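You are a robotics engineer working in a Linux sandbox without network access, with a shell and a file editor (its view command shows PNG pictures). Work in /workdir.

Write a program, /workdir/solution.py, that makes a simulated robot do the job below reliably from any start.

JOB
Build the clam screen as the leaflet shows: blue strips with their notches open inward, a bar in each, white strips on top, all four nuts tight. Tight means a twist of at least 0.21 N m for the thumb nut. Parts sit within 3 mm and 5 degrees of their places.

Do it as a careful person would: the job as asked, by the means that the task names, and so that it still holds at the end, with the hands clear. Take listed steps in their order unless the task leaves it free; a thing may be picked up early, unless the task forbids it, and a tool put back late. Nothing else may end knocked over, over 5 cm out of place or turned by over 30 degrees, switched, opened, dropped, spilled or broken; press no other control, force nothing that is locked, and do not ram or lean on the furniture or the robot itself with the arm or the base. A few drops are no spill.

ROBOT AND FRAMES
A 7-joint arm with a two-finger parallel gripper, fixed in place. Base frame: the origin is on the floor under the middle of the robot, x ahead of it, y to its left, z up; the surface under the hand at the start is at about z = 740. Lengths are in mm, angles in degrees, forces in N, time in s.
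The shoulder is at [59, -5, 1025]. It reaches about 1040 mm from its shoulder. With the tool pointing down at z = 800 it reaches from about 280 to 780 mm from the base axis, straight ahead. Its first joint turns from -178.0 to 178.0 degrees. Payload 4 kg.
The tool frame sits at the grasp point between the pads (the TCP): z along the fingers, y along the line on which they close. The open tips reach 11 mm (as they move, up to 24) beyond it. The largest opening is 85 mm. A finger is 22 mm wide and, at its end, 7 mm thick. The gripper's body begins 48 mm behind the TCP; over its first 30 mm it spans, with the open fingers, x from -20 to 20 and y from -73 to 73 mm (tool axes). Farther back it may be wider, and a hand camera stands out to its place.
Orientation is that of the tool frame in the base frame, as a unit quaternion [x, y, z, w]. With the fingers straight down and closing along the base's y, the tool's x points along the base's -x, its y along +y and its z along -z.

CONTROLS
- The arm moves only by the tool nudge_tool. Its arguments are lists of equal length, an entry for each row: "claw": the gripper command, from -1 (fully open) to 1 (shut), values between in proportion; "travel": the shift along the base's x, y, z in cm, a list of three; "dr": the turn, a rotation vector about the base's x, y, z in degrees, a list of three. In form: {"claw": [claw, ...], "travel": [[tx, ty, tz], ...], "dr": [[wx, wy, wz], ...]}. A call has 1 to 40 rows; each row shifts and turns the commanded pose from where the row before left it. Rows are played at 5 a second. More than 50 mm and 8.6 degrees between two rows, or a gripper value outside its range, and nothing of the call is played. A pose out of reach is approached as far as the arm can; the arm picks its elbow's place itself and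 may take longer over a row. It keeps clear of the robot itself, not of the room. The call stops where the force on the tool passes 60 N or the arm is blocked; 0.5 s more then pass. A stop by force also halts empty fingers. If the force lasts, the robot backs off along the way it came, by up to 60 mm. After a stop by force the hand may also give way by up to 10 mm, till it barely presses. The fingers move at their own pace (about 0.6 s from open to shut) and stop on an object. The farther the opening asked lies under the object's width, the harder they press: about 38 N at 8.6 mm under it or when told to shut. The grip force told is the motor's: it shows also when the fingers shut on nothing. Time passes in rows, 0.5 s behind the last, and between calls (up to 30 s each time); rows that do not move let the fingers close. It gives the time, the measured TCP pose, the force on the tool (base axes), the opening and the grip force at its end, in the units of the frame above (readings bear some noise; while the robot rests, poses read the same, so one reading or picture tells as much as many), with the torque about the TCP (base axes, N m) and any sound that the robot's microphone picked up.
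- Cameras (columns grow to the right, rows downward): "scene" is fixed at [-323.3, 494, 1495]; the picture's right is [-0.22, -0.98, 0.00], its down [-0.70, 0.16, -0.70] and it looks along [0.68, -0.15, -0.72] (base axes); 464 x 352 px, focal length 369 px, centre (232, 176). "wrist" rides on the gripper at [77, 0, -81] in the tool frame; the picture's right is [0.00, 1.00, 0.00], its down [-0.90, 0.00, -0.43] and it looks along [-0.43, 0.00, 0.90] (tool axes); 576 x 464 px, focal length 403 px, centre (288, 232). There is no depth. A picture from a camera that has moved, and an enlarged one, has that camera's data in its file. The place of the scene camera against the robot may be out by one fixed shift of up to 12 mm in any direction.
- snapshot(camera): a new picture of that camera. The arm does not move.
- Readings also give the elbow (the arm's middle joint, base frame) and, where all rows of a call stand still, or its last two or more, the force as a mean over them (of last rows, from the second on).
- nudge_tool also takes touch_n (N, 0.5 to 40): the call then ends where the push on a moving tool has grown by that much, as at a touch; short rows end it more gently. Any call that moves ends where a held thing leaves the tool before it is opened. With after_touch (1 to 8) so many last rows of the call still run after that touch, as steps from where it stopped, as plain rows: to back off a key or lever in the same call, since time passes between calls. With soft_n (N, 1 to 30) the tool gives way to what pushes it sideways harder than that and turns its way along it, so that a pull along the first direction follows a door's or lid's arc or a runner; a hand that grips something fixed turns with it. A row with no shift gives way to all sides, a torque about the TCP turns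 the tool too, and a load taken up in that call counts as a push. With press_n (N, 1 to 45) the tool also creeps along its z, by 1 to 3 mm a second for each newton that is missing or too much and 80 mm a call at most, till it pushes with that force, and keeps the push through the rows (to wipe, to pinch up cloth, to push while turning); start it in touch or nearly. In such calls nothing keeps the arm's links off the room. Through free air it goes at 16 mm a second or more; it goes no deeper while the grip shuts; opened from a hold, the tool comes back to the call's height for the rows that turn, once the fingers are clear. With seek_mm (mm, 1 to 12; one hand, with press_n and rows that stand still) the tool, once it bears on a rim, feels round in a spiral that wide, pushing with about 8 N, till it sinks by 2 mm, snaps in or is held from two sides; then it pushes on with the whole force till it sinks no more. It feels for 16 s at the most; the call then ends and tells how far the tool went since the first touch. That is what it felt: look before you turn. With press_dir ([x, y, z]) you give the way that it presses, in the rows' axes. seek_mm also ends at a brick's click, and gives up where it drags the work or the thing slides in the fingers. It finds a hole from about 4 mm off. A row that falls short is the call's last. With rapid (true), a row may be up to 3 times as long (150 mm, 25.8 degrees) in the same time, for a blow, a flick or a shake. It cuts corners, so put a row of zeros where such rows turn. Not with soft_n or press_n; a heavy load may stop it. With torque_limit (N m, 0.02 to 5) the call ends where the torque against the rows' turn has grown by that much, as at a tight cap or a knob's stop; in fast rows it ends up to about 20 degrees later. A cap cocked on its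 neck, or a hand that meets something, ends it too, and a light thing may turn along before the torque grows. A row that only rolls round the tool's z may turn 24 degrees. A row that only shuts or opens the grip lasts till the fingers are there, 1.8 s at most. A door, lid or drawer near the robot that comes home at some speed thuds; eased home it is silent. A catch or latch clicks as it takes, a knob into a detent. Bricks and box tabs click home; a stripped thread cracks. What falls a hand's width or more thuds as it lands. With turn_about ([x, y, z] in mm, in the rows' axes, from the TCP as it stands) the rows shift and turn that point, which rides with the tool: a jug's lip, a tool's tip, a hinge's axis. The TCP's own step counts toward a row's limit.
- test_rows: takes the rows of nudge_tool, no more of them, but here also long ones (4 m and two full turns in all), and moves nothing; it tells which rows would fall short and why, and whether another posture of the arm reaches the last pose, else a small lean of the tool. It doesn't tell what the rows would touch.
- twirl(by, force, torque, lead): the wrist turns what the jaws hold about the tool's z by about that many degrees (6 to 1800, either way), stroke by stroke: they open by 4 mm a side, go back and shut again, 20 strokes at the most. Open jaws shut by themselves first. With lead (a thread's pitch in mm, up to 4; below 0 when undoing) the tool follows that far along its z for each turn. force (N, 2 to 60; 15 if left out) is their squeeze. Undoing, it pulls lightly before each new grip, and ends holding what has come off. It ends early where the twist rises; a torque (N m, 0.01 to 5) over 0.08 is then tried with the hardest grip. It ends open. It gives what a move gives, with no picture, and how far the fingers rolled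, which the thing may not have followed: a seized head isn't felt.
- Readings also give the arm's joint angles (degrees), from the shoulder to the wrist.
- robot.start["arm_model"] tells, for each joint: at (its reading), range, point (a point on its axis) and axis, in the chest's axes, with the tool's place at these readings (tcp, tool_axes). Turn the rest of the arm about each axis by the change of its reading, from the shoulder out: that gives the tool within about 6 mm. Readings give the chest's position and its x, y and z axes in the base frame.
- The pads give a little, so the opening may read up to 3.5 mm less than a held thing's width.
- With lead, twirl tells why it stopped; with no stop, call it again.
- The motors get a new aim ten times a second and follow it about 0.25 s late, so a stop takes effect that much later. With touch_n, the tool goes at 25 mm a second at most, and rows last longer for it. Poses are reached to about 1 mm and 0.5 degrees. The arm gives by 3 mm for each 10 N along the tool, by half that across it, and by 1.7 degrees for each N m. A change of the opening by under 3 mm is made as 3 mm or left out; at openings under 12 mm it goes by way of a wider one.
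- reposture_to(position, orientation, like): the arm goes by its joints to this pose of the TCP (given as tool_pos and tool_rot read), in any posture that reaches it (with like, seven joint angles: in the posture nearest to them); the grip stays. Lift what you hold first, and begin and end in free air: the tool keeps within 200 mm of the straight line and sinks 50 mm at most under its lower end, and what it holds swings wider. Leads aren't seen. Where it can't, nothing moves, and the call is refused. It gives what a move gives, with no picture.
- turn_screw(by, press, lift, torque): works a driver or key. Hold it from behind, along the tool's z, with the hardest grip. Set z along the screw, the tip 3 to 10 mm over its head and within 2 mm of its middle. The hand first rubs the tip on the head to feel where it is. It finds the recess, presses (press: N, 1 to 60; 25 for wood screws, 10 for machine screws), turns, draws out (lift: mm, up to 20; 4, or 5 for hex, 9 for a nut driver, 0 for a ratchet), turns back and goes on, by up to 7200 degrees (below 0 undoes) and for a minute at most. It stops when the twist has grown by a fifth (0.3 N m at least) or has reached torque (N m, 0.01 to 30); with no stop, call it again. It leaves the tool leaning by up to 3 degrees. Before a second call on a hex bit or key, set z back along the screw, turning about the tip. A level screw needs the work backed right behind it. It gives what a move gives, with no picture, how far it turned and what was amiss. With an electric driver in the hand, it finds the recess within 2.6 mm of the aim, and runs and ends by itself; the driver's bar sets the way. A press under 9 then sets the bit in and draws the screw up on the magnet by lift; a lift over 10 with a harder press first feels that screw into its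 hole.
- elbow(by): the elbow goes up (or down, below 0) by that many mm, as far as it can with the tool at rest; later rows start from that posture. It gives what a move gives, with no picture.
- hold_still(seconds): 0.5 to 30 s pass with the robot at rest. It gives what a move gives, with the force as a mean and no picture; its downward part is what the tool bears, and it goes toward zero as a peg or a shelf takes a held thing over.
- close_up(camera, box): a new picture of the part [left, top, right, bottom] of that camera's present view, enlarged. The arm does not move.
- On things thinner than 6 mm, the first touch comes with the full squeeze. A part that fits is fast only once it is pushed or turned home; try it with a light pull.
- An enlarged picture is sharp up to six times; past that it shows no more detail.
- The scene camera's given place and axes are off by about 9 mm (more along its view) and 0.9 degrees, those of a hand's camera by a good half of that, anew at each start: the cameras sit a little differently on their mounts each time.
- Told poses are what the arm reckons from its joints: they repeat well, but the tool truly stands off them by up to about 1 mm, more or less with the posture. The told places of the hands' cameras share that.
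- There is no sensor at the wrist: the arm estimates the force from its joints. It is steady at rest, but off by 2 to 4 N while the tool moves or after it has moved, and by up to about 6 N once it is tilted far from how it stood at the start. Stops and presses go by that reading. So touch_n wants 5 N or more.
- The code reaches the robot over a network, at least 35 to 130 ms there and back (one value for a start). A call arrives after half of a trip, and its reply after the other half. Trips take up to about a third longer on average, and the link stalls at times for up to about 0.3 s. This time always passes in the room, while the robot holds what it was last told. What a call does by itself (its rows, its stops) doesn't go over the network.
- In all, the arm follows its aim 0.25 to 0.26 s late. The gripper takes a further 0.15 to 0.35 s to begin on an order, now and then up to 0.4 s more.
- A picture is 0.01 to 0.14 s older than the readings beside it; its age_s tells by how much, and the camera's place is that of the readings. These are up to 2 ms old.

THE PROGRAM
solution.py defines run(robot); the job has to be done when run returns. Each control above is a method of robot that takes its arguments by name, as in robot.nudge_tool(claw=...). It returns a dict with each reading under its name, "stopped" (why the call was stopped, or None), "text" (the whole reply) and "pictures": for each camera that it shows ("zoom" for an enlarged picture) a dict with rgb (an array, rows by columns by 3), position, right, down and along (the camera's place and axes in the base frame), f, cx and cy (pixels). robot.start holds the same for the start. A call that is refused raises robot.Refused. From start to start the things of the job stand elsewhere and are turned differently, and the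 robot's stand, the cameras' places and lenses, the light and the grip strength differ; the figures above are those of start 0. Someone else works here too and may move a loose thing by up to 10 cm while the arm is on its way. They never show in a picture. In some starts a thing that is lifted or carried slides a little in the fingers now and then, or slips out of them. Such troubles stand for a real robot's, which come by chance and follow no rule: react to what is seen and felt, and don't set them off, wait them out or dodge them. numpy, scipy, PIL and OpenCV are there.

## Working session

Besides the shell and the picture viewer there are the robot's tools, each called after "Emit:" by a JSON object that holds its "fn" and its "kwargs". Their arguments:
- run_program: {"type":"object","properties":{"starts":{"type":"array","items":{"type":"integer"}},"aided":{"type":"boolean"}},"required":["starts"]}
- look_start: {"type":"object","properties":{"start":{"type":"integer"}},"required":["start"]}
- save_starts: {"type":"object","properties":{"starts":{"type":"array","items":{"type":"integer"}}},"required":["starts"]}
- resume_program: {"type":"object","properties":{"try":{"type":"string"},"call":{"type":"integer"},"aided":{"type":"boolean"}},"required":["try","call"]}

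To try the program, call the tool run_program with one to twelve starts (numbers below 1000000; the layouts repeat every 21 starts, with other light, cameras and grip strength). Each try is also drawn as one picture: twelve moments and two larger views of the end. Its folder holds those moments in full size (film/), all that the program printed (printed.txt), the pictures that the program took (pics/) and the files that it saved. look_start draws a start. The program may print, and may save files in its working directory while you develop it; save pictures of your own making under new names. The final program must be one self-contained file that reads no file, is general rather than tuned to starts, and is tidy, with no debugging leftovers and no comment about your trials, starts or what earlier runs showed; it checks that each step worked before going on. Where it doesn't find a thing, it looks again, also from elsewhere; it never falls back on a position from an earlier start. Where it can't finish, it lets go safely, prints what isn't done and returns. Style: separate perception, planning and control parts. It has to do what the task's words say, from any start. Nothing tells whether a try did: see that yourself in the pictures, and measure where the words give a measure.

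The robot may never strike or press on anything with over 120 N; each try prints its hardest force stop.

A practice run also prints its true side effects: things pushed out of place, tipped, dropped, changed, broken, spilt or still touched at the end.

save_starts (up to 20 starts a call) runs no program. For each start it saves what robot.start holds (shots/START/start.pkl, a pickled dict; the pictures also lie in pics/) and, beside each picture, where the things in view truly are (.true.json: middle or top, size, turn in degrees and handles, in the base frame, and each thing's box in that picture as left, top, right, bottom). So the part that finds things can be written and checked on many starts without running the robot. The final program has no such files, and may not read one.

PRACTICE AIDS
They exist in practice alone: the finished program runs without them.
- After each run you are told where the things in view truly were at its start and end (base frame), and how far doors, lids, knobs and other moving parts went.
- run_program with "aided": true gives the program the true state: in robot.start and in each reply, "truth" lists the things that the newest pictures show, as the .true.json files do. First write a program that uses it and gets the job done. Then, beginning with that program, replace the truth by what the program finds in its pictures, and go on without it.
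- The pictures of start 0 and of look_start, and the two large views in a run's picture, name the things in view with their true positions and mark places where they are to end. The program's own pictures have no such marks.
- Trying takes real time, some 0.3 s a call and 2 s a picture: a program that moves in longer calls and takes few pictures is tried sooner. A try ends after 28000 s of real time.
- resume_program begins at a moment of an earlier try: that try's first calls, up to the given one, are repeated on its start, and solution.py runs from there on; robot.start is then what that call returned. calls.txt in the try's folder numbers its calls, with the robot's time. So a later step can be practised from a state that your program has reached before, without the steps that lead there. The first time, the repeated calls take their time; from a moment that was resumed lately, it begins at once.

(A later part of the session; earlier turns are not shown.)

```bash
cd /workdir && cat src/30_plan.py src/40_arm.py
```

```text
# ------------------------------------------------------------------ planning

TRANSIT = TABLE + 105.0
HOVER = 26.0
OPENINGS = {"blue": (40, 34, 30), "white": (40, 34, 30), "bar": (24, 20), "nut": (44, 38)}
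MARKS = {"blue": (STUD_X, 15.2), "white": (STUD_X, 10.0), "bar": (91.5, 10.0)}
TIP_HEIGHT = {"blue": 2.7, "white": 2.5, "bar": -0.7, "nut": 5.5}

SURVEY = ([(azimuth, 560, 1290, 0, 34, 0) for azimuth in (96, 68, 40, 12, -16, -44)]
          + [(azimuth, 455, 1200, 0, 8, 0) for azimuth in (-40, -6, 28, 62, 96)])


def seats():
    """All places to fill, in the frame's axes and in the leaflet's order."""
    rails = [Part(kind, Pose((0, side * STUD_Y, SEAT[kind])), side * (kind == "blue"))
             for kind in ("blue", "white") for side in (1, -1)]
    bars = [Part("bar", Pose.level(x, 0, SEAT["bar"], 90)) for x in NOTCHES]
    nuts = [Part("nut", Pose((x * STUD_X, y * STUD_Y, STUD_TOP - NUT_ENTRY)))
            for x, y in ((1, 1), (-1, -1), (-1, 1), (1, -1))]
    return rails[:2] + bars + rails[2:] + nuts


def beside(seat):
    """Where a held part waits so that one picture shows both it and the frame, in the frame's axes."""
    inward = -np.sign(seat.pose.p[1]) * np.array([0.0, 1.0, 0.0])
    shift = {"bar": (25, 0), "nut": (-40, 0)}.get(seat.kind, (25, 45))
    return seat.pose.moved(shift[0] * seat.pose.R[:, 0] + shift[1] * inward).at_height(STUD_TOP + 12)


def finger_points(opening):
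    inner, tip = opening / 2, fingertip(opening)
    levels = ((tip, 0), (tip, 7), (tip / 2, 10), (0, 0), (-8, 14), (-16, 23), (-25, 32), (-36, 36))
    return np.vstack([lattice((-11, 0, 11), (-inner - y, inner + y), z) for z, y in levels])


HAND_BODY = np.vstack([
    lattice((-20, 20), np.linspace(-73, 73, 7), (-48, -78)),
    lattice((55, 80, 102), (-25, 0, 25), (-68, -112)),
    *[50 * unit(np.arange(0.0, 360.0, 30.0)) - depth * UP for depth in (100, 160, 220, 300)]])


def frame_boxes(frame):
    boxes = end_plates(frame)
    for half in (frame, frame @ Pose.level(heading=180)):
        boxes.append(Box(half, (-FRAME_HALF[0], RAIL_INNER, 0), (*FRAME_HALF, RAIL_TOP)))
        boxes += [Box(half @ Pose((x, STUD_Y, 0)), (-4, -4, 0), (4, 4, STUD_TOP)) for x in (-STUD_X, STUD_X)]
    return boxes


def leaflet_boxes(leaflet):
    board = leaflet @ Pose(R=euler("y", np.degrees(np.arctan2(LEAFLET_DEPTH, LEAFLET_TOP))))
    return [Box(board, (0, -LEAFLET_HALF, 0), (80, LEAFLET_HALF, np.hypot(LEAFLET_DEPTH, LEAFLET_TOP))),
            Box(leaflet, (0, -LEAFLET_HALF, 0), (LEAFLET_DEPTH + 20, LEAFLET_HALF, 12))]


ROBOT_BASE = Box(Pose(), (-200, -80, 0), (125, 240, 1100))


@dataclass
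class Grasp:
    """How to take a part and where it then goes; sight, pick and hold are the tool in the part's axes."""
    part: Part
    sight: Pose
    pick: Pose
    hold: Pose
    opening: float
    seat: Part


class Reach:
    """What the arm can do, from its link lengths, with the elbow up."""

    def __init__(self, start):
        model = start["arm_model"]
        points = np.array(model["point"] + [model["tcp"]]) + start["chest position"]
        self.shoulder = np.r_[points[0, :2], points[1, 2]]
        self.upper, self.fore, self.hand = np.linalg.norm(points[[3, 5, 7]] - points[[1, 3, 5]], axis=1)

    def azimuth(self, point):
        return bearing(point - self.shoulder)

    def joints(self, tool):
        """The joint angles for a pose, or None if the wrist is too far or too near."""
        wrist = tool((0, 0, -self.hand)) - self.shoulder
        distance, radial = np.linalg.norm(wrist), unit(bearing(wrist))
        if not 280 < distance < self.upper + self.fore - 12:
            return None
        rise = np.arcsin(wrist[2] / distance) + np.arccos(
            (self.upper ** 2 + distance ** 2 - self.fore ** 2) / (2 * self.upper * distance))
        upper, sideways = np.cos(rise) * radial + np.sin(rise) * UP, np.cross(UP, radial)
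        forearm = (wrist - self.upper * upper) / self.fore
        x, y, z = tool.R.T
        return np.degrees([np.arctan2(radial[1], radial[0]), np.pi / 2 - rise, 0, np.arccos(upper @ forearm),
                           np.arctan2(z @ sideways, z @ np.cross(sideways, forearm)), np.arccos(z @ forearm),
                           np.arctan2(y @ forearm, x @ forearm)])

    def effort(self, tool):
        """How awkward a pose is: 0 when easy, infinite when out of reach."""
        joints = self.joints(tool)
        if joints is None:
            return np.inf
        _, lean, _, elbow, swing, bend, twist = np.abs(joints)
        if joints[1] < 10 or swing > 65 or not 12 < bend < 108:
            return np.inf
        return float(2 * (ramp(elbow, 36, 21) + ramp(elbow, 130, 140) + ramp(swing, 30, 65) + ramp(bend, 30, 12)
                          + ramp(twist, 135, 180)) + twist / 200)

    def stance(self, tool, twist_near=0.0):
        """(azimuth, radius, height, twist, pitch, roll) of a pose."""
        azimuth = self.azimuth(tool.p)
        heading, pitch, roll = hand_angles(tool)
        twist = twist_near + wrap(heading - azimuth - twist_near)
        return np.array([azimuth, span(tool.p, self.shoulder), tool.p[2], twist, pitch, roll])

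    def pose(self, stance):
        azimuth, radius, height, twist, pitch, roll = stance
        return hand_pose(self.shoulder + radius * unit(azimuth), azimuth + twist, pitch, roll).at_height(height)


class Planner:
    """Chooses viewpoints, grasps, routes and resting places that are in reach and clear."""

    def __init__(self, scene, eye, reach):
        self.scene, self.eye, self.reach = scene, eye, reach
        self.failed_picks = []

    def obstacles(self, but=None):
        scene, boxes = self.scene, [ROBOT_BASE]
        if scene.leaflet:
            boxes += leaflet_boxes(scene.leaflet)
        if scene.frame:
            boxes += frame_boxes(scene.frame) + [part.box for part in scene.covers]
        return boxes + [part.box for part in scene.loose if part is not but]

    def clearance(self, tools, opening, held=None, but=None, boxes=None):
        own = np.vstack([HAND_BODY, finger_points(opening)] + ([held.outline(count=21)] if held else []))
        points = np.vstack([tool(own) for tool in tools])
        return min(box.distance(points) for box in boxes or self.obstacles(but))

    # routes

    def route(self, start, wrist_angle, goal, opening, held):
        """Poses from start to goal: up to carrying height, round the robot, and down."""
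        a = self.reach.stance(start, wrist_angle)
        b = self.reach.stance(goal, a[3])
        if abs(b[3]) > 185:
            b = self.reach.stance(goal)
        first, last = (np.r_[s[:2], max(s[2], TRANSIT), s[3:]] for s in (a, b))
        wanted = min(12.0, self.clearance([self.reach.pose(s) for s in (first, last)], opening, held) - 1)
        best = None
        for via in self._detours(first, last, held):
            poses = self._through([first, *via, last])
            merit = min(wanted, self.clearance(poses, opening, held))
            merit -= 100 * np.mean([np.isinf(self.reach.effort(pose)) for pose in poses[1:]])
            if best is None or merit > best[0]:
                best = merit, via
            if merit >= wanted:
                break
        return self._through([a, first, *best[1], last, b])[1:]

    @staticmethod
    def _detours(first, last, held):
        yield []
        for height, radius in ((0, 520), (0, 450), (0, 380), (0, 600), (TABLE + 200, 480), (TABLE + 330, 520)):
            out, back = (np.r_[s[0], radius, max(s[2], height), s[3], s[4:] * bool(held)] for s in (first, last))
            yield [out, back]
            yield [out, np.r_[out[:3], back[3:]], back]
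            yield [out, np.r_[back[:3], out[3:]], back]

    def _through(self, stances):
        poses = [self.reach.pose(stances[0])]
        for a, b in zip(stances, stances[1:]):
            azimuth, radius, height, twist, pitch, roll = b - a
            length = np.linalg.norm((np.radians(azimuth) * max(a[1], b[1]), radius, height))
            count = int(np.ceil(max(length / 42, np.hypot(azimuth + twist, np.hypot(pitch, roll)) / 7.5) - 1e-3))
            poses += [self.reach.pose(a + (b - a) * k / count) for k in range(1, count + 1)]
        return poses

    # viewpoints

    def viewpoint(self, points, distance, heading, slants=(), held=None):
        """A pose that shows these points with little turning from heading: from above, or along one of slants."""
        middle, options = (points.min(0) + points.max(0)) / 2, []
        asides = (0, -0.4, 0.4) if slants else (0,)
        for turn, pitch, aside in itertools.product(range(-180, 180, 20), range(-25, 46, 10), asides):
            hand = hand_pose((0, 0, 0), heading + turn, pitch)
            camera = hand @ self.eye.mount
            ray = camera.R @ (aside, -0.19, 1) / np.linalg.norm((aside, 0.19, 1))
            slant = min((4 * abs(ray @ way - 0.42) for way in slants), default=np.hypot(*ray[:2]))
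            for farther in (1.0, 1.2, 1.45):
                tool = hand.moved(middle - farther * distance * ray - camera.p)
                local = (tool @ self.eye.mount).inverse(points)
                right, down = (local[:, :2] / local[:, 2:]).T
                if np.abs(right).max() < 0.62 and -0.52 < down.min() and down.max() < 0.15:
                    options.append((self.reach.effort(tool) + 3 * slant + 2 * farther + abs(turn) / 250, tool))
                    break
        for cost, tool in sorted(options, key=lambda option: option[0]):
            if cost < np.inf and self.clearance([tool], FULL_OPENING, held) > 20:
                return tool
        raise Trouble("there is no place to look from")

    def calibration_poses(self):
        """Poses that show the frame's nearest corners from close by, with the hand turned different ways."""
        corners = self.scene.frame(lattice((-STUD_X + 20, STUD_X - 20), (-STUD_Y + 15, STUD_Y - 15), RAIL_TOP))
        corner = min(corners, key=lambda point: abs(span(point, self.reach.shoulder) - 470))
        poses = []
        for twist, distance, pitch in ((0, 220, 15), (-100, 190, 10), (-100, 135, 0), (100, 135, 0), (100, 190, 10)):
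            hand = hand_pose((0, 0, 0), self.reach.azimuth(corner) + twist, pitch)
            camera = hand @ self.eye.mount
            tool = hand.moved(corner - distance * camera.R @ (0, -0.15, 0.99) - camera.p)
            tool = tool.at_height(max(tool.p[2], TRANSIT))
            if self.reach.effort(tool) < np.inf and self.clearance([tool], FULL_OPENING) > 15:
                poses.append(tool)
        return poses

    def upright(self, point, heading):
        """The easier of the two upright tool poses at this point that lie along heading."""
        return min((hand_pose(point, heading + turn) for turn in (0, 180)), key=self.reach.effort)

    # grasps

    def easiest(self, parts, seat):
        try:
            return self.grasp(parts, seat)[0]
        except Trouble:
            return min(parts, key=lambda part: abs(span(part.pose.p, self.reach.shoulder) - 500))

    def tool_on(self, part, pitch, roll, opening):
        """The tool in a part's axes: the tips low on it, and its hole or end in the camera's sight."""
        hand = hand_pose((0, 0, 0), 0, pitch, roll)
        tip = hand((0, 0, fingertip(SIZE[part.kind][1])))
        lowest = hand(finger_points(opening))[:, 2].min()
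        floor = 1.5 - (RACK_LIFT if part.pose.p[2] > TABLE + 1 and part.kind == "bar" else 0)
        z = max(TIP_HEIGHT[part.kind] - tip[2] - (part.kind == "nut") * 0.15 * abs(pitch), floor - lowest)
        pad = hand((0, 0, (z - SIZE[part.kind][2] * 0.6) / -hand.R[2, 2]))
        if part.kind == "nut":
            return hand.moved((-pad[0], -pad[1], z))
        farthest = 26.0 if part.kind == "bar" else 95.0
        x = min(self.sighting(part, hand.at_height(z)).p[0], farthest - pad[0])
        return hand.moved((x, -pad[1], z))

    def sighting(self, part, tool):
        """The tool shifted along a part until the part's hole or end is well inside the picture."""
        if part.kind not in MARKS:
            return tool
        mark_x, mark_z = MARKS[part.kind]
        camera = tool @ self.eye.mount
        ray = camera.R @ (0, -0.42, 1)
        return tool.moved((mark_x - camera.p[0] - ray[0] * (camera.p[2] - mark_z) / -ray[2], 0, 0))

    def grasp(self, parts, seat=None):
        """The easiest way to take one of these parts such that it can then go to this seat."""
        kind, options = parts[0].kind, []
        turns = range(0, 360, 30) if kind == "nut" else (0, 180)
        rolls = {"bar": (0, -8, 8, -15, 15), "nut": (0,)}.get(kind, (0, -7, 7))
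        for pitch in (0, -7, 7, -14, 14, -20, 20):
            hold = self.tool_on(parts[0], pitch, 0, OPENINGS[kind][0])
            ways = [(self._seat_effort(way, hold), way) for way in map(seat.turned, turns)] if seat else [(0, None)]
            for part, turn, roll in itertools.product(parts, turns, rolls):
                turned = part.turned(turn)
                cost, way = min((item for item in ways if not (seat and turned.wall) or item[1].wall == turned.wall),
                                key=lambda item: item[0])
                if cost < np.inf:
                    tool = turned.pose @ self.tool_on(part, pitch, roll, OPENINGS[kind][0])
                    cost += (abs(pitch) / 7) ** 1.5 / 2 + abs(roll) / (10 if kind == "bar" else 2.5)
                    cost += max(self.reach.effort(tool), self.reach.effort(tool.at_height(TRANSIT)))
                    cost += 4 * (1 - part.score) + self._doubt(tool)
                    options.append((cost, part, turned, pitch, roll, way))
        options = sorted((option for option in options if option[0] < np.inf), key=lambda option: option[0])
        for margin in (3.0, 1.0):
            for _, part, turned, pitch, roll, way in options[:120]:
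                for opening in OPENINGS[kind]:
                    pick = self.tool_on(part, pitch, roll, opening)
                    sight = self.sighting(part, pick.moved(HOVER * UP))
                    tools = [turned.pose @ tool for tool in (pick, pick.moved(8 * UP), pick.moved(HOVER * UP), sight)]
                    if self.clearance(tools, opening, but=part) > margin:
                        return part, Grasp(turned, sight, pick, self.tool_on(part, pitch, 0, opening), opening, way)
        raise Trouble(f"found no way to take the {kind}")

    def rough_grasp(self, part):
        """The tool pose and opening that have the most room for taking a part that lies anyhow."""
        is_nut, options = part.kind == "nut", []
        shifts = (0,) if is_nut else np.linspace(-0.24, 0.24, 9) * SIZE[part.kind][0]
        for turn, shift, pitch, opening in itertools.product(
                range(0, 360, 30 if is_nut else 180), shifts, (0, -10, 10, -20, 20), OPENINGS[part.kind]):
            hold = self.tool_on(part, pitch, 0, opening)
            tool = part.turned(turn).pose @ (hold if is_nut else hold.moved((shift - hold.p[0], 0, 0)))
            cost = max(self.reach.effort(tool), self.reach.effort(tool.at_height(TRANSIT)))
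            if cost < np.inf:
                room = self.clearance([tool.moved(rise * UP) for rise in (0, 8, HOVER)], opening)
                cost += abs(pitch) / 10 + abs(shift) / 40 - opening / 10 - min(room, 5) + self._doubt(tool)
                options.append((cost, tool, opening))
        if not options:
            raise Trouble(f"can't reach the fallen {part.kind} part")
        return min(options, key=lambda option: option[0])[1:]

    def _doubt(self, tool):
        """Extra cost of a pick for each that failed at the same place, more so if it was turned the same."""
        return sum(1 + (np.linalg.norm(tool.turn_to(failed)) < 5)
                   for failed in self.failed_picks if span(tool.p, failed.p) < 18)

    def _seat_effort(self, seat, hold):
        frame = self.scene.frame
        tools = [frame @ seat.pose @ hold, frame @ beside(seat) @ hold]
        if self.clearance(tools, OPENINGS[seat.kind][0], boxes=leaflet_boxes(self.scene.leaflet)) < 8:
            return np.inf
        return max(self.reach.effort(tool) for tool in tools + [tools[0].at_height(TRANSIT)])

    # moving the frame, and things out of its way

    def workable(self, frame, spare=0.0):
        """Whether the upright hand can turn right round over each stud."""
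        for stud in frame(lattice((-STUD_X, STUD_X), (-STUD_Y, STUD_Y), SEAT["nut"] + 28)):
            outward = unit(self.reach.azimuth(stud))
            for shift in (spare * outward + 30 * UP, -spare * outward):
                if np.isinf(self.reach.effort(hand_pose(stud + shift, bearing(outward)))):
                    return False
            sweep = stud + 106 * unit(np.arange(0.0, 360.0, 10.0)) + 68 * UP
            if leaflet_boxes(self.scene.leaflet)[0].distance(sweep) < 8 + spare:
                return False
        return True

    def frame_move(self):
        """The nearest workable place for the frame, and the nuts that lie in the way to it."""
        frame, best = self.scene.frame, None
        steps = lattice(np.arange(-200, 201, 8), np.arange(-200, 201, 8), np.arange(-27, 28, 3))
        costs = np.hypot(np.hypot(steps[:, 0], steps[:, 1]), 2.5 * steps[:, 2])
        for k in np.argsort(costs):
            if best and costs[k] > best[0]:
                break
            goal = Pose.level(*(frame.p[:2] + steps[k, :2]), TABLE, frame.heading + steps[k, 2])
            corners = goal(lattice((-FRAME_HALF[0], FRAME_HALF[0]), (-FRAME_HALF[1], FRAME_HALF[1]), 0))
            near_enough = max(span(corner, self.reach.shoulder) for corner in corners) < self.reach.upper + self.reach.fore
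            if near_enough and self.scene.inset(corners).min() > 5 and self.workable(goal, 8.0):
                blocking = self.in_the_way(goal)
                if all(part.kind == "nut" for part in blocking) and (not best or costs[k] + 40 * len(blocking) < best[0]):
                    best = costs[k] + 40 * len(blocking), goal, blocking
        if not best:
            raise Trouble("found no place for the frame within reach")
        return best[1:]

    def in_the_way(self, goal):
        """The loose parts that the frame would crowd on its way to goal."""
        frame = self.scene.frame
        areas = [Box(frame.toward(goal, share), (-FRAME_HALF[0], -FRAME_HALF[1], -50), (*FRAME_HALF, 50))
                 for share in np.linspace(0, 1, 5)]
        blocking = []
        for part in self.scene.loose:
            gaps = [area.distance(part.outline()) for area in areas]
            if min(gaps) < min(gaps[0] - 2, 40 if part.kind == "bar" else 24):
                blocking.append(part)
        return blocking

    def frame_hold(self, goal):
        """The tool, in the frame's axes, for drawing the frame to goal, and the width that it grips.

        A bare frame is taken by a rail, one with parts on it by an end plate.
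        """
        if self.scene.fitted:
            width, middle = FRAME_HALF[0] - PLATE_INNER, (FRAME_HALF[0] + PLATE_INNER) / 2
            holds = [hand_pose((x, 0, 40), heading) for x in (-middle, middle) for heading in (90, 270)]
        else:
            width = FRAME_HALF[1] - RAIL_INNER
            holds = [hand_pose((x, y, 30), heading)
                     for x, y, heading in itertools.product((0, -40, 40, -80, 80), (-STUD_Y, STUD_Y), (0, 180))]
        frame, options = self.scene.frame, []
        for hold in holds:
            if self.clearance([frame @ hold], width + 16) > 3:
                effort = max(self.reach.effort((place @ hold).at_height(TRANSIT)) for place in (frame, goal))
                options.append((effort + abs(hold.p[0]) / 40, hold))
        cost, hold = min(options, key=lambda option: option[0], default=(np.inf, None))
        if np.isinf(cost):
            raise Trouble("can't reach the frame")
        return hold, width

    def free_spot(self, held, frame):
        """A place on bare table for the held part, clear of this place of the frame too; None if there is none."""
        boxes = self.obstacles() + [Box(pose, (-FRAME_HALF[0], -FRAME_HALF[1], 0), (*FRAME_HALF, 50))
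                                    for pose in (frame, self.scene.frame)]
        options = []
        for spot, twist in itertools.product(self.scene.bare.data, (0, 45, -45, 90, -90)):
            if not 330 < span(spot, self.reach.shoulder) < 770:
                continue
            place = Pose.level(*spot, TABLE, self.reach.azimuth(np.r_[spot, 0]) + twist)
            outline, tool = held.at(place).outline(), place @ held.pose.inverse
            inset = self.scene.inset(outline).min()
            if inset > 8 and self.scene.is_bare(held.at(place).outline(8, 21)):
                room = min(box.distance(outline) for box in boxes)
                if room > 12:
                    cost = self.reach.effort(tool.at_height(TRANSIT)) + self.reach.effort(tool)
                    cost += span(place.p, frame.p) / 300 - min(room, 45) / 8 - min(inset, 35) / 8
                    options.append((cost, place, tool))
        for cost, place, tool in sorted(options, key=lambda option: option[0]):
            if cost < np.inf and self.clearance([tool], OPENINGS[held.kind][0]) > 8:
                return place
        return None


# ------------------------------------------------------------------- control

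class Arm:
    """Plays poses on the robot, and keeps track of the pose that it is commanded to."""

    TOUCH = 8.0

    def __init__(self, robot):
        self.robot = robot
        self.opening, self.holding = FULL_OPENING, False
        self._read(robot.start)

    def _read(self, reply, aim=None):
        self.pose = Pose(reply["tool_pos"], Rotation.from_quat(reply["tool_rot"]).as_matrix())
        self.width, self.joints = reply["width"], reply["joint angles"]
        self.aim = self.pose if aim is None or reply["stopped"] else aim
        return reply

    def _play(self, poses, openings=None, **options):
        """Runs through the poses, a row each; returns why it was stopped, if it was."""
        openings = openings or [self.opening] * len(poses)
        self.holding &= openings[-1] == 0
        for k in range(0, len(poses), 40):
            path, self.opening = [self.aim] + poses[k:k + 40], openings[k:k + 40][-1]
            stopped = self._read(self.robot.nudge_tool(
                claw=[1 - 2 * opening / FULL_OPENING for opening in openings[k:k + 40]],
                travel=[((b.p - a.p) / 10).tolist() for a, b in zip(path, path[1:])],
                dr=[a.turn_to(b).tolist() for a, b in zip(path, path[1:])], **options), path[-1])["stopped"]
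            if (self.holding and self.width < 5) or "left the tool" in (stopped or ""):
                self.holding = False
                raise Slip("the part slipped out of the fingers")
            if stopped:
                return stopped
        return None

    @staticmethod
    def _line(start, goal, pace):
        count = max(np.linalg.norm(goal.p - start.p) / pace, np.linalg.norm(start.turn_to(goal)) / 7.5, 1)
        return [start.toward(goal, share) for share in np.linspace(0, 1, int(np.ceil(count)) + 1)[1:]]

    def follow(self, poses, opening=None):
        """Moves through free air and comes to rest; a new opening is taken at carrying height."""
        poses = self._line(self.aim, poses[0], 45) + poses[1:] + poses[-1:] * 2
        high = np.maximum.accumulate([pose.p[2] > TRANSIT - 2 for pose in poses])
        stopped = self._play(poses, [opening if up and opening is not None else self.opening for up in high])
        miss, turn = np.linalg.norm(self.pose.p - self.aim.p), np.linalg.norm(self.aim.turn_to(self.pose))
        self.aim = self.aim.toward(self.pose, 1.0 if miss > 2 or turn > 0.6 else 0.3)
        if stopped:
            raise Trouble(f"the arm was stopped: {stopped}")
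        if miss > 12 or turn > 5:
            raise Trouble("the arm fell short of its goal")

    def move(self, goal, pace=40.0):
        self.follow(self._line(self.aim, goal, pace))

    def rise(self, height, pace=25.0):
        self.move(self.aim.moved(height * UP), pace)

    def settle(self, goal, mark=(0, 0, 0)):
        """Brings this point of the tool exactly to goal; always from above, because of the joints' friction."""
        above = goal.moved(8 * UP)
        for _ in range(5):
            self.follow(self._line(self.aim, above, 40) + self._line(above, goal, 4))
            if span(self.pose(mark), goal(mark)) < 0.55 and np.abs(self.pose.turn_to(goal)).max() < 0.2:
                return

    def feel(self, *goals, pace=4.0, force=TOUCH):
        """Moves gently through these poses; returns whether a touch ended the move."""
        poses = [pose for a, b in zip((self.aim,) + goals, goals) for pose in self._line(a, b, pace)]
        return bool(self._play(poses, touch_n=force))

    def lower_to(self, height, pace=4.0, force=TOUCH):
        return self.feel(self.aim.at_height(height), pace=pace, force=force)

    def seek(self, radius):
        """Presses down and feels round for a hole."""
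        self._play([self.aim] * 4, press_n=9, seek_mm=radius, press_dir=[0, 0, -1])
        self.aim = self.pose

    def circle(self):
        """Moves in widening rounds, bearing down so slightly that the thing below isn't dragged along."""
        low = self.aim.moved(-1.2 * UP)
        rounds = np.linspace(0.7, 3.0, 36)[:, None] * unit(36.0 * np.arange(36))
        self._play([low.moved(shift) for shift in rounds] + [low] * 3)

    def sway(self, reach):
        """Presses down lightly while the hand goes to and fro by this level vector."""
        shares = np.r_[0, 0:3, 3, 3:-3:-1, -3, -3:1, 0] / 3
        self._play([self.aim.moved(share * reach) for share in shares], press_n=8, press_dir=[0, 0, -1])
        self.aim = self.pose

    def grip(self, opening):
        """Opens or shuts the fingers; returns their width."""
        self._play([self.aim], [opening])
        self.holding = opening == 0 and self.width > 5
        return self.width

    def straighten(self, joints):
        """Takes this posture again if the elbow has wandered aside and the robot finds a way."""
        if abs(self.joints[2]) > 35 or self.joints[5] < 0:
            with contextlib.suppress(self.robot.Refused):
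                self._read(self.robot.reposture_to(position=self.aim.p.tolist(), like=joints.tolist(),
                                                   orientation=Rotation.from_matrix(self.aim.R).as_quat().tolist()))

    def twirl(self, torque):
        """Screws a nut on for some strokes; returns the turn and whether the torque was reached."""
        reply = self._read(self.robot.twirl(by=1800, lead=THREAD, torque=torque))
        self.opening = self.width
        return abs(reply["fingers rolled"]), "torque asked for" in (reply["stopped"] or "")
```

```bash
cd /workdir && cat src/50_build.py
```

```text
# ------------------------------------------------------------------- the job

GRIP_WIDTH = {"blue": 22.0, "white": 22.0, "bar": 10.0, "nut": 26.5}
NUT_TORQUE, NUT_TORQUE_LEAST = 0.4, 0.28


class Builder:
    """Carries out the leaflet's steps and checks each of them."""

    def __init__(self, robot):
        self.arm = Arm(robot)
        self.eye = Eye(robot, self.arm)
        self.scene = Scene()
        self.reach = Reach(robot.start)
        self.planner = Planner(self.scene, self.eye, self.reach)
        self.todo = seats()
        self.site = None      # where the frame was found to be within reach
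        self.held = None      # the part in the fingers, in the tool's axes
        self.origin = None    # where it lay on the table
        self.seat = None      # its seat, turned the way that it goes in
        self.lost = None      # a part that has fallen, about where it should be
        self.placed = False   # whether a part has been left on the seat that is next to do

    def build(self):
        self.get_bearings()
        while self.todo:
            self.retry(self.fit, 9)
            self.scene.fitted.append(self.todo.pop(0))
            self.placed = False

    def retry(self, step, times):
        for attempt in range(times):
            try:
                return step(attempt)
            except Trouble as trouble:
                self.recover(trouble)
                if attempt == times - 1:
                    raise

    def recover(self, trouble):
        """Takes note of a lost part, and lets go of anything that was caught by mistake."""
        if isinstance(trouble, Slip) and self.held:
            part, self.held = self.held.within(self.arm.pose), None
            self.placed = part.kind == self.todo[0].kind and span(part.pose.p, self.scene.frame(self.todo[0].pose.p)) < 10
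            if not self.placed:
                self.lost = part.at(Pose.level(*part.pose.p[:2], TABLE, part.pose.heading))
        if not self.held and self.arm.pose.p[2] < TRANSIT - 3 and self.arm.opening == 0:
            self.arm.grip(self.arm.width + 12)

    # looking

    def travel(self, goal, opening=None):
        arm = self.arm
        arm.follow(self.planner.route(arm.aim, arm.joints[6], goal, max(arm.width, opening or 0), self.held), opening)

    def look_from(self, tool):
        self.travel(tool, None if self.held else FULL_OPENING)
        if not self.held and tool.p[2] > TRANSIT + 60:
            self.arm.straighten(self.reach.joints(tool))
        return self.eye.look()

    def look_at(self, points, distance, slants=()):
        return self.look_from(self.planner.viewpoint(points, distance, self.arm.pose.heading, slants, self.held))

    def survey(self, shift=0.0):
        return [self.look_from(self.reach.pose(np.add(stance, (-shift, -shift, 0, 0, 0, 0)))) for stance in SURVEY]

    def get_bearings(self):
        """Finds everything, and learns from the frame how the camera sits on the hand."""
        views = []
        for shift in (0, 14, 7):
            views += self.survey(shift)
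            self.eye.tie_to_arm(views)
            if self.scene.note_fixtures(views):
                break
        else:
            raise Trouble("can't find the frame and the leaflet")
        self.retry(lambda _: self.calibrate(), 4)
        frame = self.scene.frame
        self.scene.note_fixtures(views)
        self.scene.frame = frame
        for view in views:
            self.scene.note_parts(view)

    def calibrate(self):
        views = [self.spot_frame()]
        for tool in self.planner.calibration_poses():
            views.append(self.look_from(tool))
            self.scene.frame = self.eye.calibrate(views, self.scene.frame, (14, 8, 4, 2, 1) if len(views) < 4 else (4, 2, 1))
        self.eye.tie_to_arm(views)

    def spot_frame(self):
        """Looks at the whole frame, following it if it has been moved."""
        for distance in (330, 420, 480):
            known = self.scene.frame
            view = self.look_at(known(lattice(*[(-half, half) for half in FRAME_HALF], RAIL_TOP)), distance)
            view = view.without([self.held.within(view.tool)] if self.held else [])
            for _, pose in Chart(view, self.scene.inset).find("frame")[:1]:
                self.scene.frame = Pose.level(*pose.p[:2], TABLE, known.heading + wrap(pose.heading - known.heading, 180))
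                if span(pose.p, known.p) < 30:
                    return view
        raise Trouble("can't find the frame")

    def find_frame(self):
        view = self.spot_frame()
        self.scene.frame = Gauge(view).frame(self.scene.frame, self.scene.covers, 4.0)
        return view

    # the frame

    def frame_in_reach(self):
        """Whether all work on the frame can be done where it is; once that is so, a slight shift doesn't count."""
        frame, site = self.scene.frame, self.site
        if site and span(frame.p, site.p) < 8 and abs(site.turn_to(frame)[2]) < 2:
            return True
        self.site = frame if self.planner.workable(frame) else None
        return self.site is not None

    def bring_frame_in_reach(self):
        for _ in range(10):
            if self.frame_in_reach():
                return
            self.clear_or_draw()
        raise DeadEnd("can't bring the frame within reach")

    def clear_or_draw(self):
        """Takes one nut out of the frame's way or, if none is, draws the frame nearer."""
        goal, blocking = self.planner.frame_move()
        if blocking and not self.held:
            nuts = [nut for nut in self.look_for(blocking[0]) if span(nut.pose.p, blocking[0].pose.p) < 25]
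            if not nuts:
                return
            self.pick(nuts, None)
        if self.held:
            self.set_down(goal)
            return
        self.scene.note_parts(self.find_frame())
        if self.planner.in_the_way(goal):
            return
        hold, width = self.planner.frame_hold(goal)
        tool = self.scene.frame @ hold
        self.travel(tool.moved(40 * UP), width + 16)
        if self.arm.lower_to(tool.p[2]) or abs(self.arm.grip(0) - width) > 4:
            raise Trouble("didn't get hold of the frame")
        self.arm.move(goal @ hold, pace=8)
        self.scene.frame = goal
        self.arm.grip(width + 16)
        self.find_frame()

    # taking parts

    def look_for(self, part):
        """Looks at the place of a loose part; returns the parts of its kind that are seen whole there."""
        view = self.look_at(part.outline(12), 300)
        self.scene.forget(part)
        seen = [other for other in self.scene.note_parts(view) if other.kind == part.kind]
        if part.kind == "blue":
            for other in seen:
                other.wall = Gauge(view).wall_side(other.pose)
        return seen

    def find(self, seat):
        """Parts for this seat, freshly seen; if none is where it was, the table is searched."""
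        for shift in (None, 5, 14, 9):
            for view in self.survey(shift) if shift else ():
                self.scene.note_parts(view)
            for _ in range(COUNT[seat.kind] + 2):
                known = self.scene.of_kind(seat.kind)
                if known and (seen := self.look_for(self.planner.easiest(known, seat))):
                    return seen
        raise DeadEnd(f"can't find a loose {seat.kind} part")

    def pick(self, parts, seat):
        """Takes the easiest of these parts, in a way that suits the seat."""
        source, grasp = self.planner.grasp(parts, seat)
        try:
            self.held = self.close_on(grasp)
        except Trouble:
            self.planner.failed_picks.append(grasp.part.pose @ grasp.pick)
            raise
        self.seat = grasp.seat
        if source in self.scene.loose:
            self.origin = (self.arm.pose @ self.held.pose).at_height(source.pose.p[2])
        self.scene.forget(source)
        self.arm.rise(24, pace=8)

    def close_on(self, grasp):
        """Measures the part from close by and shuts the fingers on it; returns it in the tool's axes."""
        part, arm = grasp.part, self.arm
        self.travel(part.pose @ grasp.sight, grasp.opening)
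        for _ in range(3):
            measured = Gauge(self.eye.look()).part(part, held=False)
            part = part.at(Pose.level(*measured.p[:2], part.pose.p[2], measured.heading))
            sight = part.pose @ grasp.sight
            if span(sight.p, arm.aim.p) < 4 and abs(arm.aim.turn_to(sight)[2]) < 2:
                break
            arm.move(sight)
        tool = part.pose @ grasp.pick
        arm.feel(tool.moved((HOVER - 4) * UP), tool, pace=6)
        rest = arm.pose.p[2] - tool.p[2]
        if rest > 3 and grasp.pick(finger_points(grasp.opening))[:, 2].min() + rest > 3.5:
            raise Trouble(f"the fingers met something beside the {part.kind} part")
        if rest > 2:
            arm.move(arm.aim.at_height(arm.pose.p[2]))
        if not -3.5 < arm.grip(0) - GRIP_WIDTH[part.kind] < 2.5:
            raise Trouble(f"missed the {part.kind} part")
        return part.at(grasp.hold.moved(rest * UP).inverse)

    def gauge_held(self, view):
        measured = Gauge(view).part(self.held.within(view.tool), held=True)
        self.held = self.held.at(view.tool.inverse @ measured)

    def let_go(self, opening):
        self.arm.grip(opening)
        self.held = None

    def set_down(self, frame):
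        """Puts the held part on a free spot, clear of this place of the frame, or else back where it lay."""
        place = self.planner.free_spot(self.held, frame) or Pose.level(*self.origin.p, self.origin.heading)
        tool = place @ self.held.pose.inverse
        self.travel(tool.moved(HOVER * UP))
        self.arm.lower_to(tool.p[2] - 2, pace=3)
        self.scene.loose.append(self.held.at(place))
        self.let_go(OPENINGS[self.held.kind][-1])
        self.lost = None

    # fallen parts

    def retrieve(self):
        """Finds where the lost part has landed; unless it lies flat and in the open, moves it to a free spot."""
        sightings = self.sight_lost()
        if sightings:
            part = triangulate(sightings)
            flat = [other for other in self.scene.parts_in(sightings[0][0], part.kind)
                    if span(other.pose.p, part.pose.p) < 10 and np.abs(other.axis - part.axis)[:, 2].max() < 4.5]
            self.scene.loose += flat[:1]
            if not flat:
                self.grab(part)
                self.set_down(self.scene.frame)
        self.lost = None

    def sight_lost(self):
        """Views of the lost part from above and from its sides, each with the part as seen; none if it isn't near."""
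        view = self.look_at(self.lost.outline(80), 340)
        first = self.scene.stranger_in(view, self.lost, 170)
        if first is None:
            return []
        self.lost, sightings = first, [(view, first)]
        for side in (-1, 1):
            view = self.look_at(first.outline(20), 270, [side * first.pose.R[:, 1]])
            if part := self.scene.stranger_in(view, first, 36):
                sightings.append((view, part))
        if np.ptp([first.pose.inverse(view.camera.p)[1] for view, _ in sightings]) < 60:
            raise Trouble(f"can't make out how the fallen {first.kind} part lies")
        return sightings

    def grab(self, part):
        """Takes hold of a part whose pose is only roughly known."""
        tool, opening = self.planner.rough_grasp(part)
        self.planner.failed_picks.append(tool)
        self.travel(tool.moved(HOVER * UP), opening)
        self.arm.lower_to(tool.p[2] - 1, pace=3)
        held = part.within(self.arm.pose.inverse)
        if not 6 < self.arm.grip(0) < GRIP_WIDTH[part.kind] + 4:
            raise Trouble(f"missed the fallen {part.kind} part")
        self.held = held
        self.arm.rise(30, pace=8)

    # fitting parts

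    def fit(self, attempt):
        """Fills the next seat. Further attempts look for the frame anew, and some take a fresh grip."""
        seat = self.todo[0]
        if attempt:
            self.find_frame()
        if self.held and (attempt % 3 == 2 or self.lost or not self.frame_in_reach()):
            self.set_down(self.scene.frame)
        elif self.lost:
            self.retrieve()
        self.bring_frame_in_reach()
        insert, finish = {"bar": (self.seat_bar, self.check_bar), "nut": (self.seat_nut, self.tighten)}.get(
            seat.kind, (self.seat_strip, self.check_strip))
        if not self.placed:
            if not self.held:
                self.pick(self.find(seat), seat)
            self.line_up()
            insert()
            self.placed = True
        finish(seat)

    def tool_for(self, place):
        """The tool's pose that puts the held part at this place in the frame's axes."""
        return self.scene.frame @ place @ self.held.pose.inverse

    def line_up(self):
        """Measures the held part and the frame in one picture."""
        self.travel(self.tool_for(beside(self.seat)))
        view = self.eye.look()
        self.gauge_held(view)
        self.scene.frame = Gauge(view).frame(self.scene.frame, self.scene.covers + [self.held.within(view.tool)])

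    def hover(self, height):
        """Holds the part exactly over its seat, with its underside this far above the table."""
        mark = self.held.pose((STUD_X if self.held.kind in ("blue", "white") else 0, 0, 0))
        self.arm.settle(self.tool_for(self.seat.pose.at_height(height)), mark)

    def underside(self):
        """How high the held part is above the table."""
        return (self.arm.pose @ self.held.pose).p[2] - TABLE

    def lower_held(self, height, pace=4.0, force=Arm.TOUCH):
        self.arm.lower_to(self.arm.pose.p[2] + height - self.underside(), pace, force)

    def work_down(self, height):
        """Lowers the held strip, circling where a hole catches; returns whether both got down to this height."""
        holes = lattice((-STUD_X, STUD_X), 0, 0)
        for attempt in range(5):
            if attempt:
                self.arm.circle()
            self.lower_held(min(height, self.underside() - 1), pace=2, force=7)
            view = self.eye.look()
            self.gauge_held(view)
            if self.held.within(view.tool).pose(holes)[:, 2].max() < TABLE + height + 3:
                return True
        return False

    def seat_strip(self):
        seat = self.seat
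        self.hover(STUD_TOP + 4)
        if not self.work_down(STUD_TOP - 8):
            raise Trouble("the strip didn't pass over both studs")
        self.work_down(STUD_SHOULDER - 5)
        self.lower_held(SEAT[seat.kind] - 1, force=10)
        if seat.kind == "blue" and self.underside() < SEAT["blue"] + 3:
            outward = self.scene.frame.R[:, 1] * np.sign(seat.pose.p[1])
            self.arm.feel(self.arm.aim.moved(1.2 * outward), pace=0.6)
        self.let_go(36)

    def seat_bar(self):
        self.hover(SEAT["bar"] + 14)
        self.lower_held(SEAT["bar"] - 3, pace=3)
        if self.underside() > SEAT["bar"] + 2.2:
            self.arm.sway(3 * self.scene.frame.R[:, 1])
        if self.underside() > SEAT["bar"] + 3:
            raise Trouble("the bar didn't drop into its notches")
        self.let_go(22)

    def seat_nut(self):
        self.hover(STUD_TOP + 4)
        entered = STUD_TOP - NUT_ENTRY + 2.5
        self.lower_held(STUD_TOP - NUT_ENTRY - 3, pace=2)
        if self.underside() > entered:
            self.arm.seek(3)
        if self.underside() > entered:
            raise Trouble("the nut didn't find the stud")
        self.let_go(44)

    # checking and finishing parts

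    def missing(self, seat):
        """Notes that the seat is empty after all, and that its part may lie nearby."""
        self.placed, self.lost = False, seat.within(self.scene.frame)
        return Trouble(f"the {seat.kind} part isn't on its seat")

    def inspect(self, seat, distance, slanted):
        """Looks at a seat; returns a gauge for the picture, and the part as it should lie."""
        part = seat.within(self.scene.frame)
        view = self.look_at(part.outline(8), distance, [side * part.pose.R[:, 1] for side in (-1, 1) if slanted])
        self.scene.frame = Gauge(view).frame(self.scene.frame, self.scene.covers + [part])
        return Gauge(view), seat.within(self.scene.frame)

    def check_strip(self, seat):
        """Sees that the strip lies flat, and makes sure by touch if the picture leaves a doubt."""
        gauge, strip = self.inspect(seat, 240, slanted=True)
        lift = gauge.strip_lift(strip)
        if lift is None:
            raise self.missing(seat)
        if lift > 2 and not any(self.press_home(strip, way) for way in (0, 90, 45, 135, 0)):
            raise Trouble(f"the {seat.kind} strip binds on the studs")

    def press_home(self, strip, way):
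        """Presses on a strip's ends and rubs those that hang on a stud; returns whether both were down."""
        down = True
        for x in (22 - STUD_X, STUD_X - 22):
            if self.touch_top(strip.pose((x, 0, SIZE[strip.kind][2])), strip.pose.heading, 14) > 4:
                self.arm.sway(2.5 * unit(strip.pose.heading + way))
                down = False
        return down

    def check_bar(self, seat):
        gauge, bar = self.inspect(seat, 200, slanted=False)
        wall = gauge.wall_beyond(bar)
        if wall is None:
            raise self.missing(seat)
        if wall < 1.8:
            self.pick([bar], seat)
            self.placed = False
            raise Trouble("the bar rests on a wall")

    def touch_top(self, point, heading, force=Arm.TOUCH):
        """Presses the shut fingers down onto a point; returns how far above it they stop."""
        tool = self.planner.upright(point + fingertip(0) * UP, heading)
        self.travel(tool.at_height(TRANSIT), 0)
        self.arm.lower_to(tool.p[2] - 5, force=force)
        return self.arm.pose.p[2] - tool.p[2]

    def tighten(self, seat):
        nut = seat.within(self.scene.frame)
        nut = nut.at(Pose.level(*nut.pose.p, self.arm.pose.heading))
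        grip = self.planner.tool_on(nut, 0, 0, 44)
        self.travel((nut.pose @ grip).at_height(TRANSIT), 44)
        try:
            tool = Gauge(self.eye.look()).part(nut, held=False) @ grip
        except Trouble:
            raise self.missing(seat) from None
        self.arm.settle(tool.moved(16 * UP))
        self.arm.lower_to(tool.p[2])
        if self.arm.pose.p[2] > tool.p[2] + 3:
            raise Trouble("the fingers met something beside the nut")
        way = seat.pose.p[2] - SEAT["nut"]
        if self.screw_down(way) < way - 1.5:
            top = np.r_[tool.p[:2], TABLE + SEAT["nut"] + SIZE["nut"][2]]
            if self.touch_top(top, self.arm.pose.heading) > 3.3:
                raise Trouble("the nut has stuck before reaching the strip")

    def screw_down(self, way):
        """Turns the nut till it is tight; returns how far along the thread the fingers have turned.

        Beyond the nut's whole way they can only be slipping, and the lesser torque will do.
        """
        gone = 0.0
        for _ in range(6):
            turn, tight = self.arm.twirl(NUT_TORQUE if gone < way + 0.6 else NUT_TORQUE_LEAST)
            gone += turn / 360 * THREAD
            if tight:
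                return gone
        raise Trouble("the nut doesn't get tight")

    def withdraw(self):
        if self.held:
            self.set_down(self.scene.frame)
        self.travel(self.reach.pose((self.reach.azimuth(self.arm.pose.p), 470, TABLE + 330, 0, 0, 0)))


def run(robot):
    builder = Builder(robot)
    try:
        builder.build()
    except (Trouble, DeadEnd, robot.Refused) as trouble:
        missing = ", ".join(seat.kind for seat in builder.todo)
        print(f"Not finished: {trouble}. Still to fit: {missing}.")
    try:
        builder.withdraw()
    except (Trouble, robot.Refused) as trouble:
        print(f"Could not withdraw the hand: {trouble}.")
```

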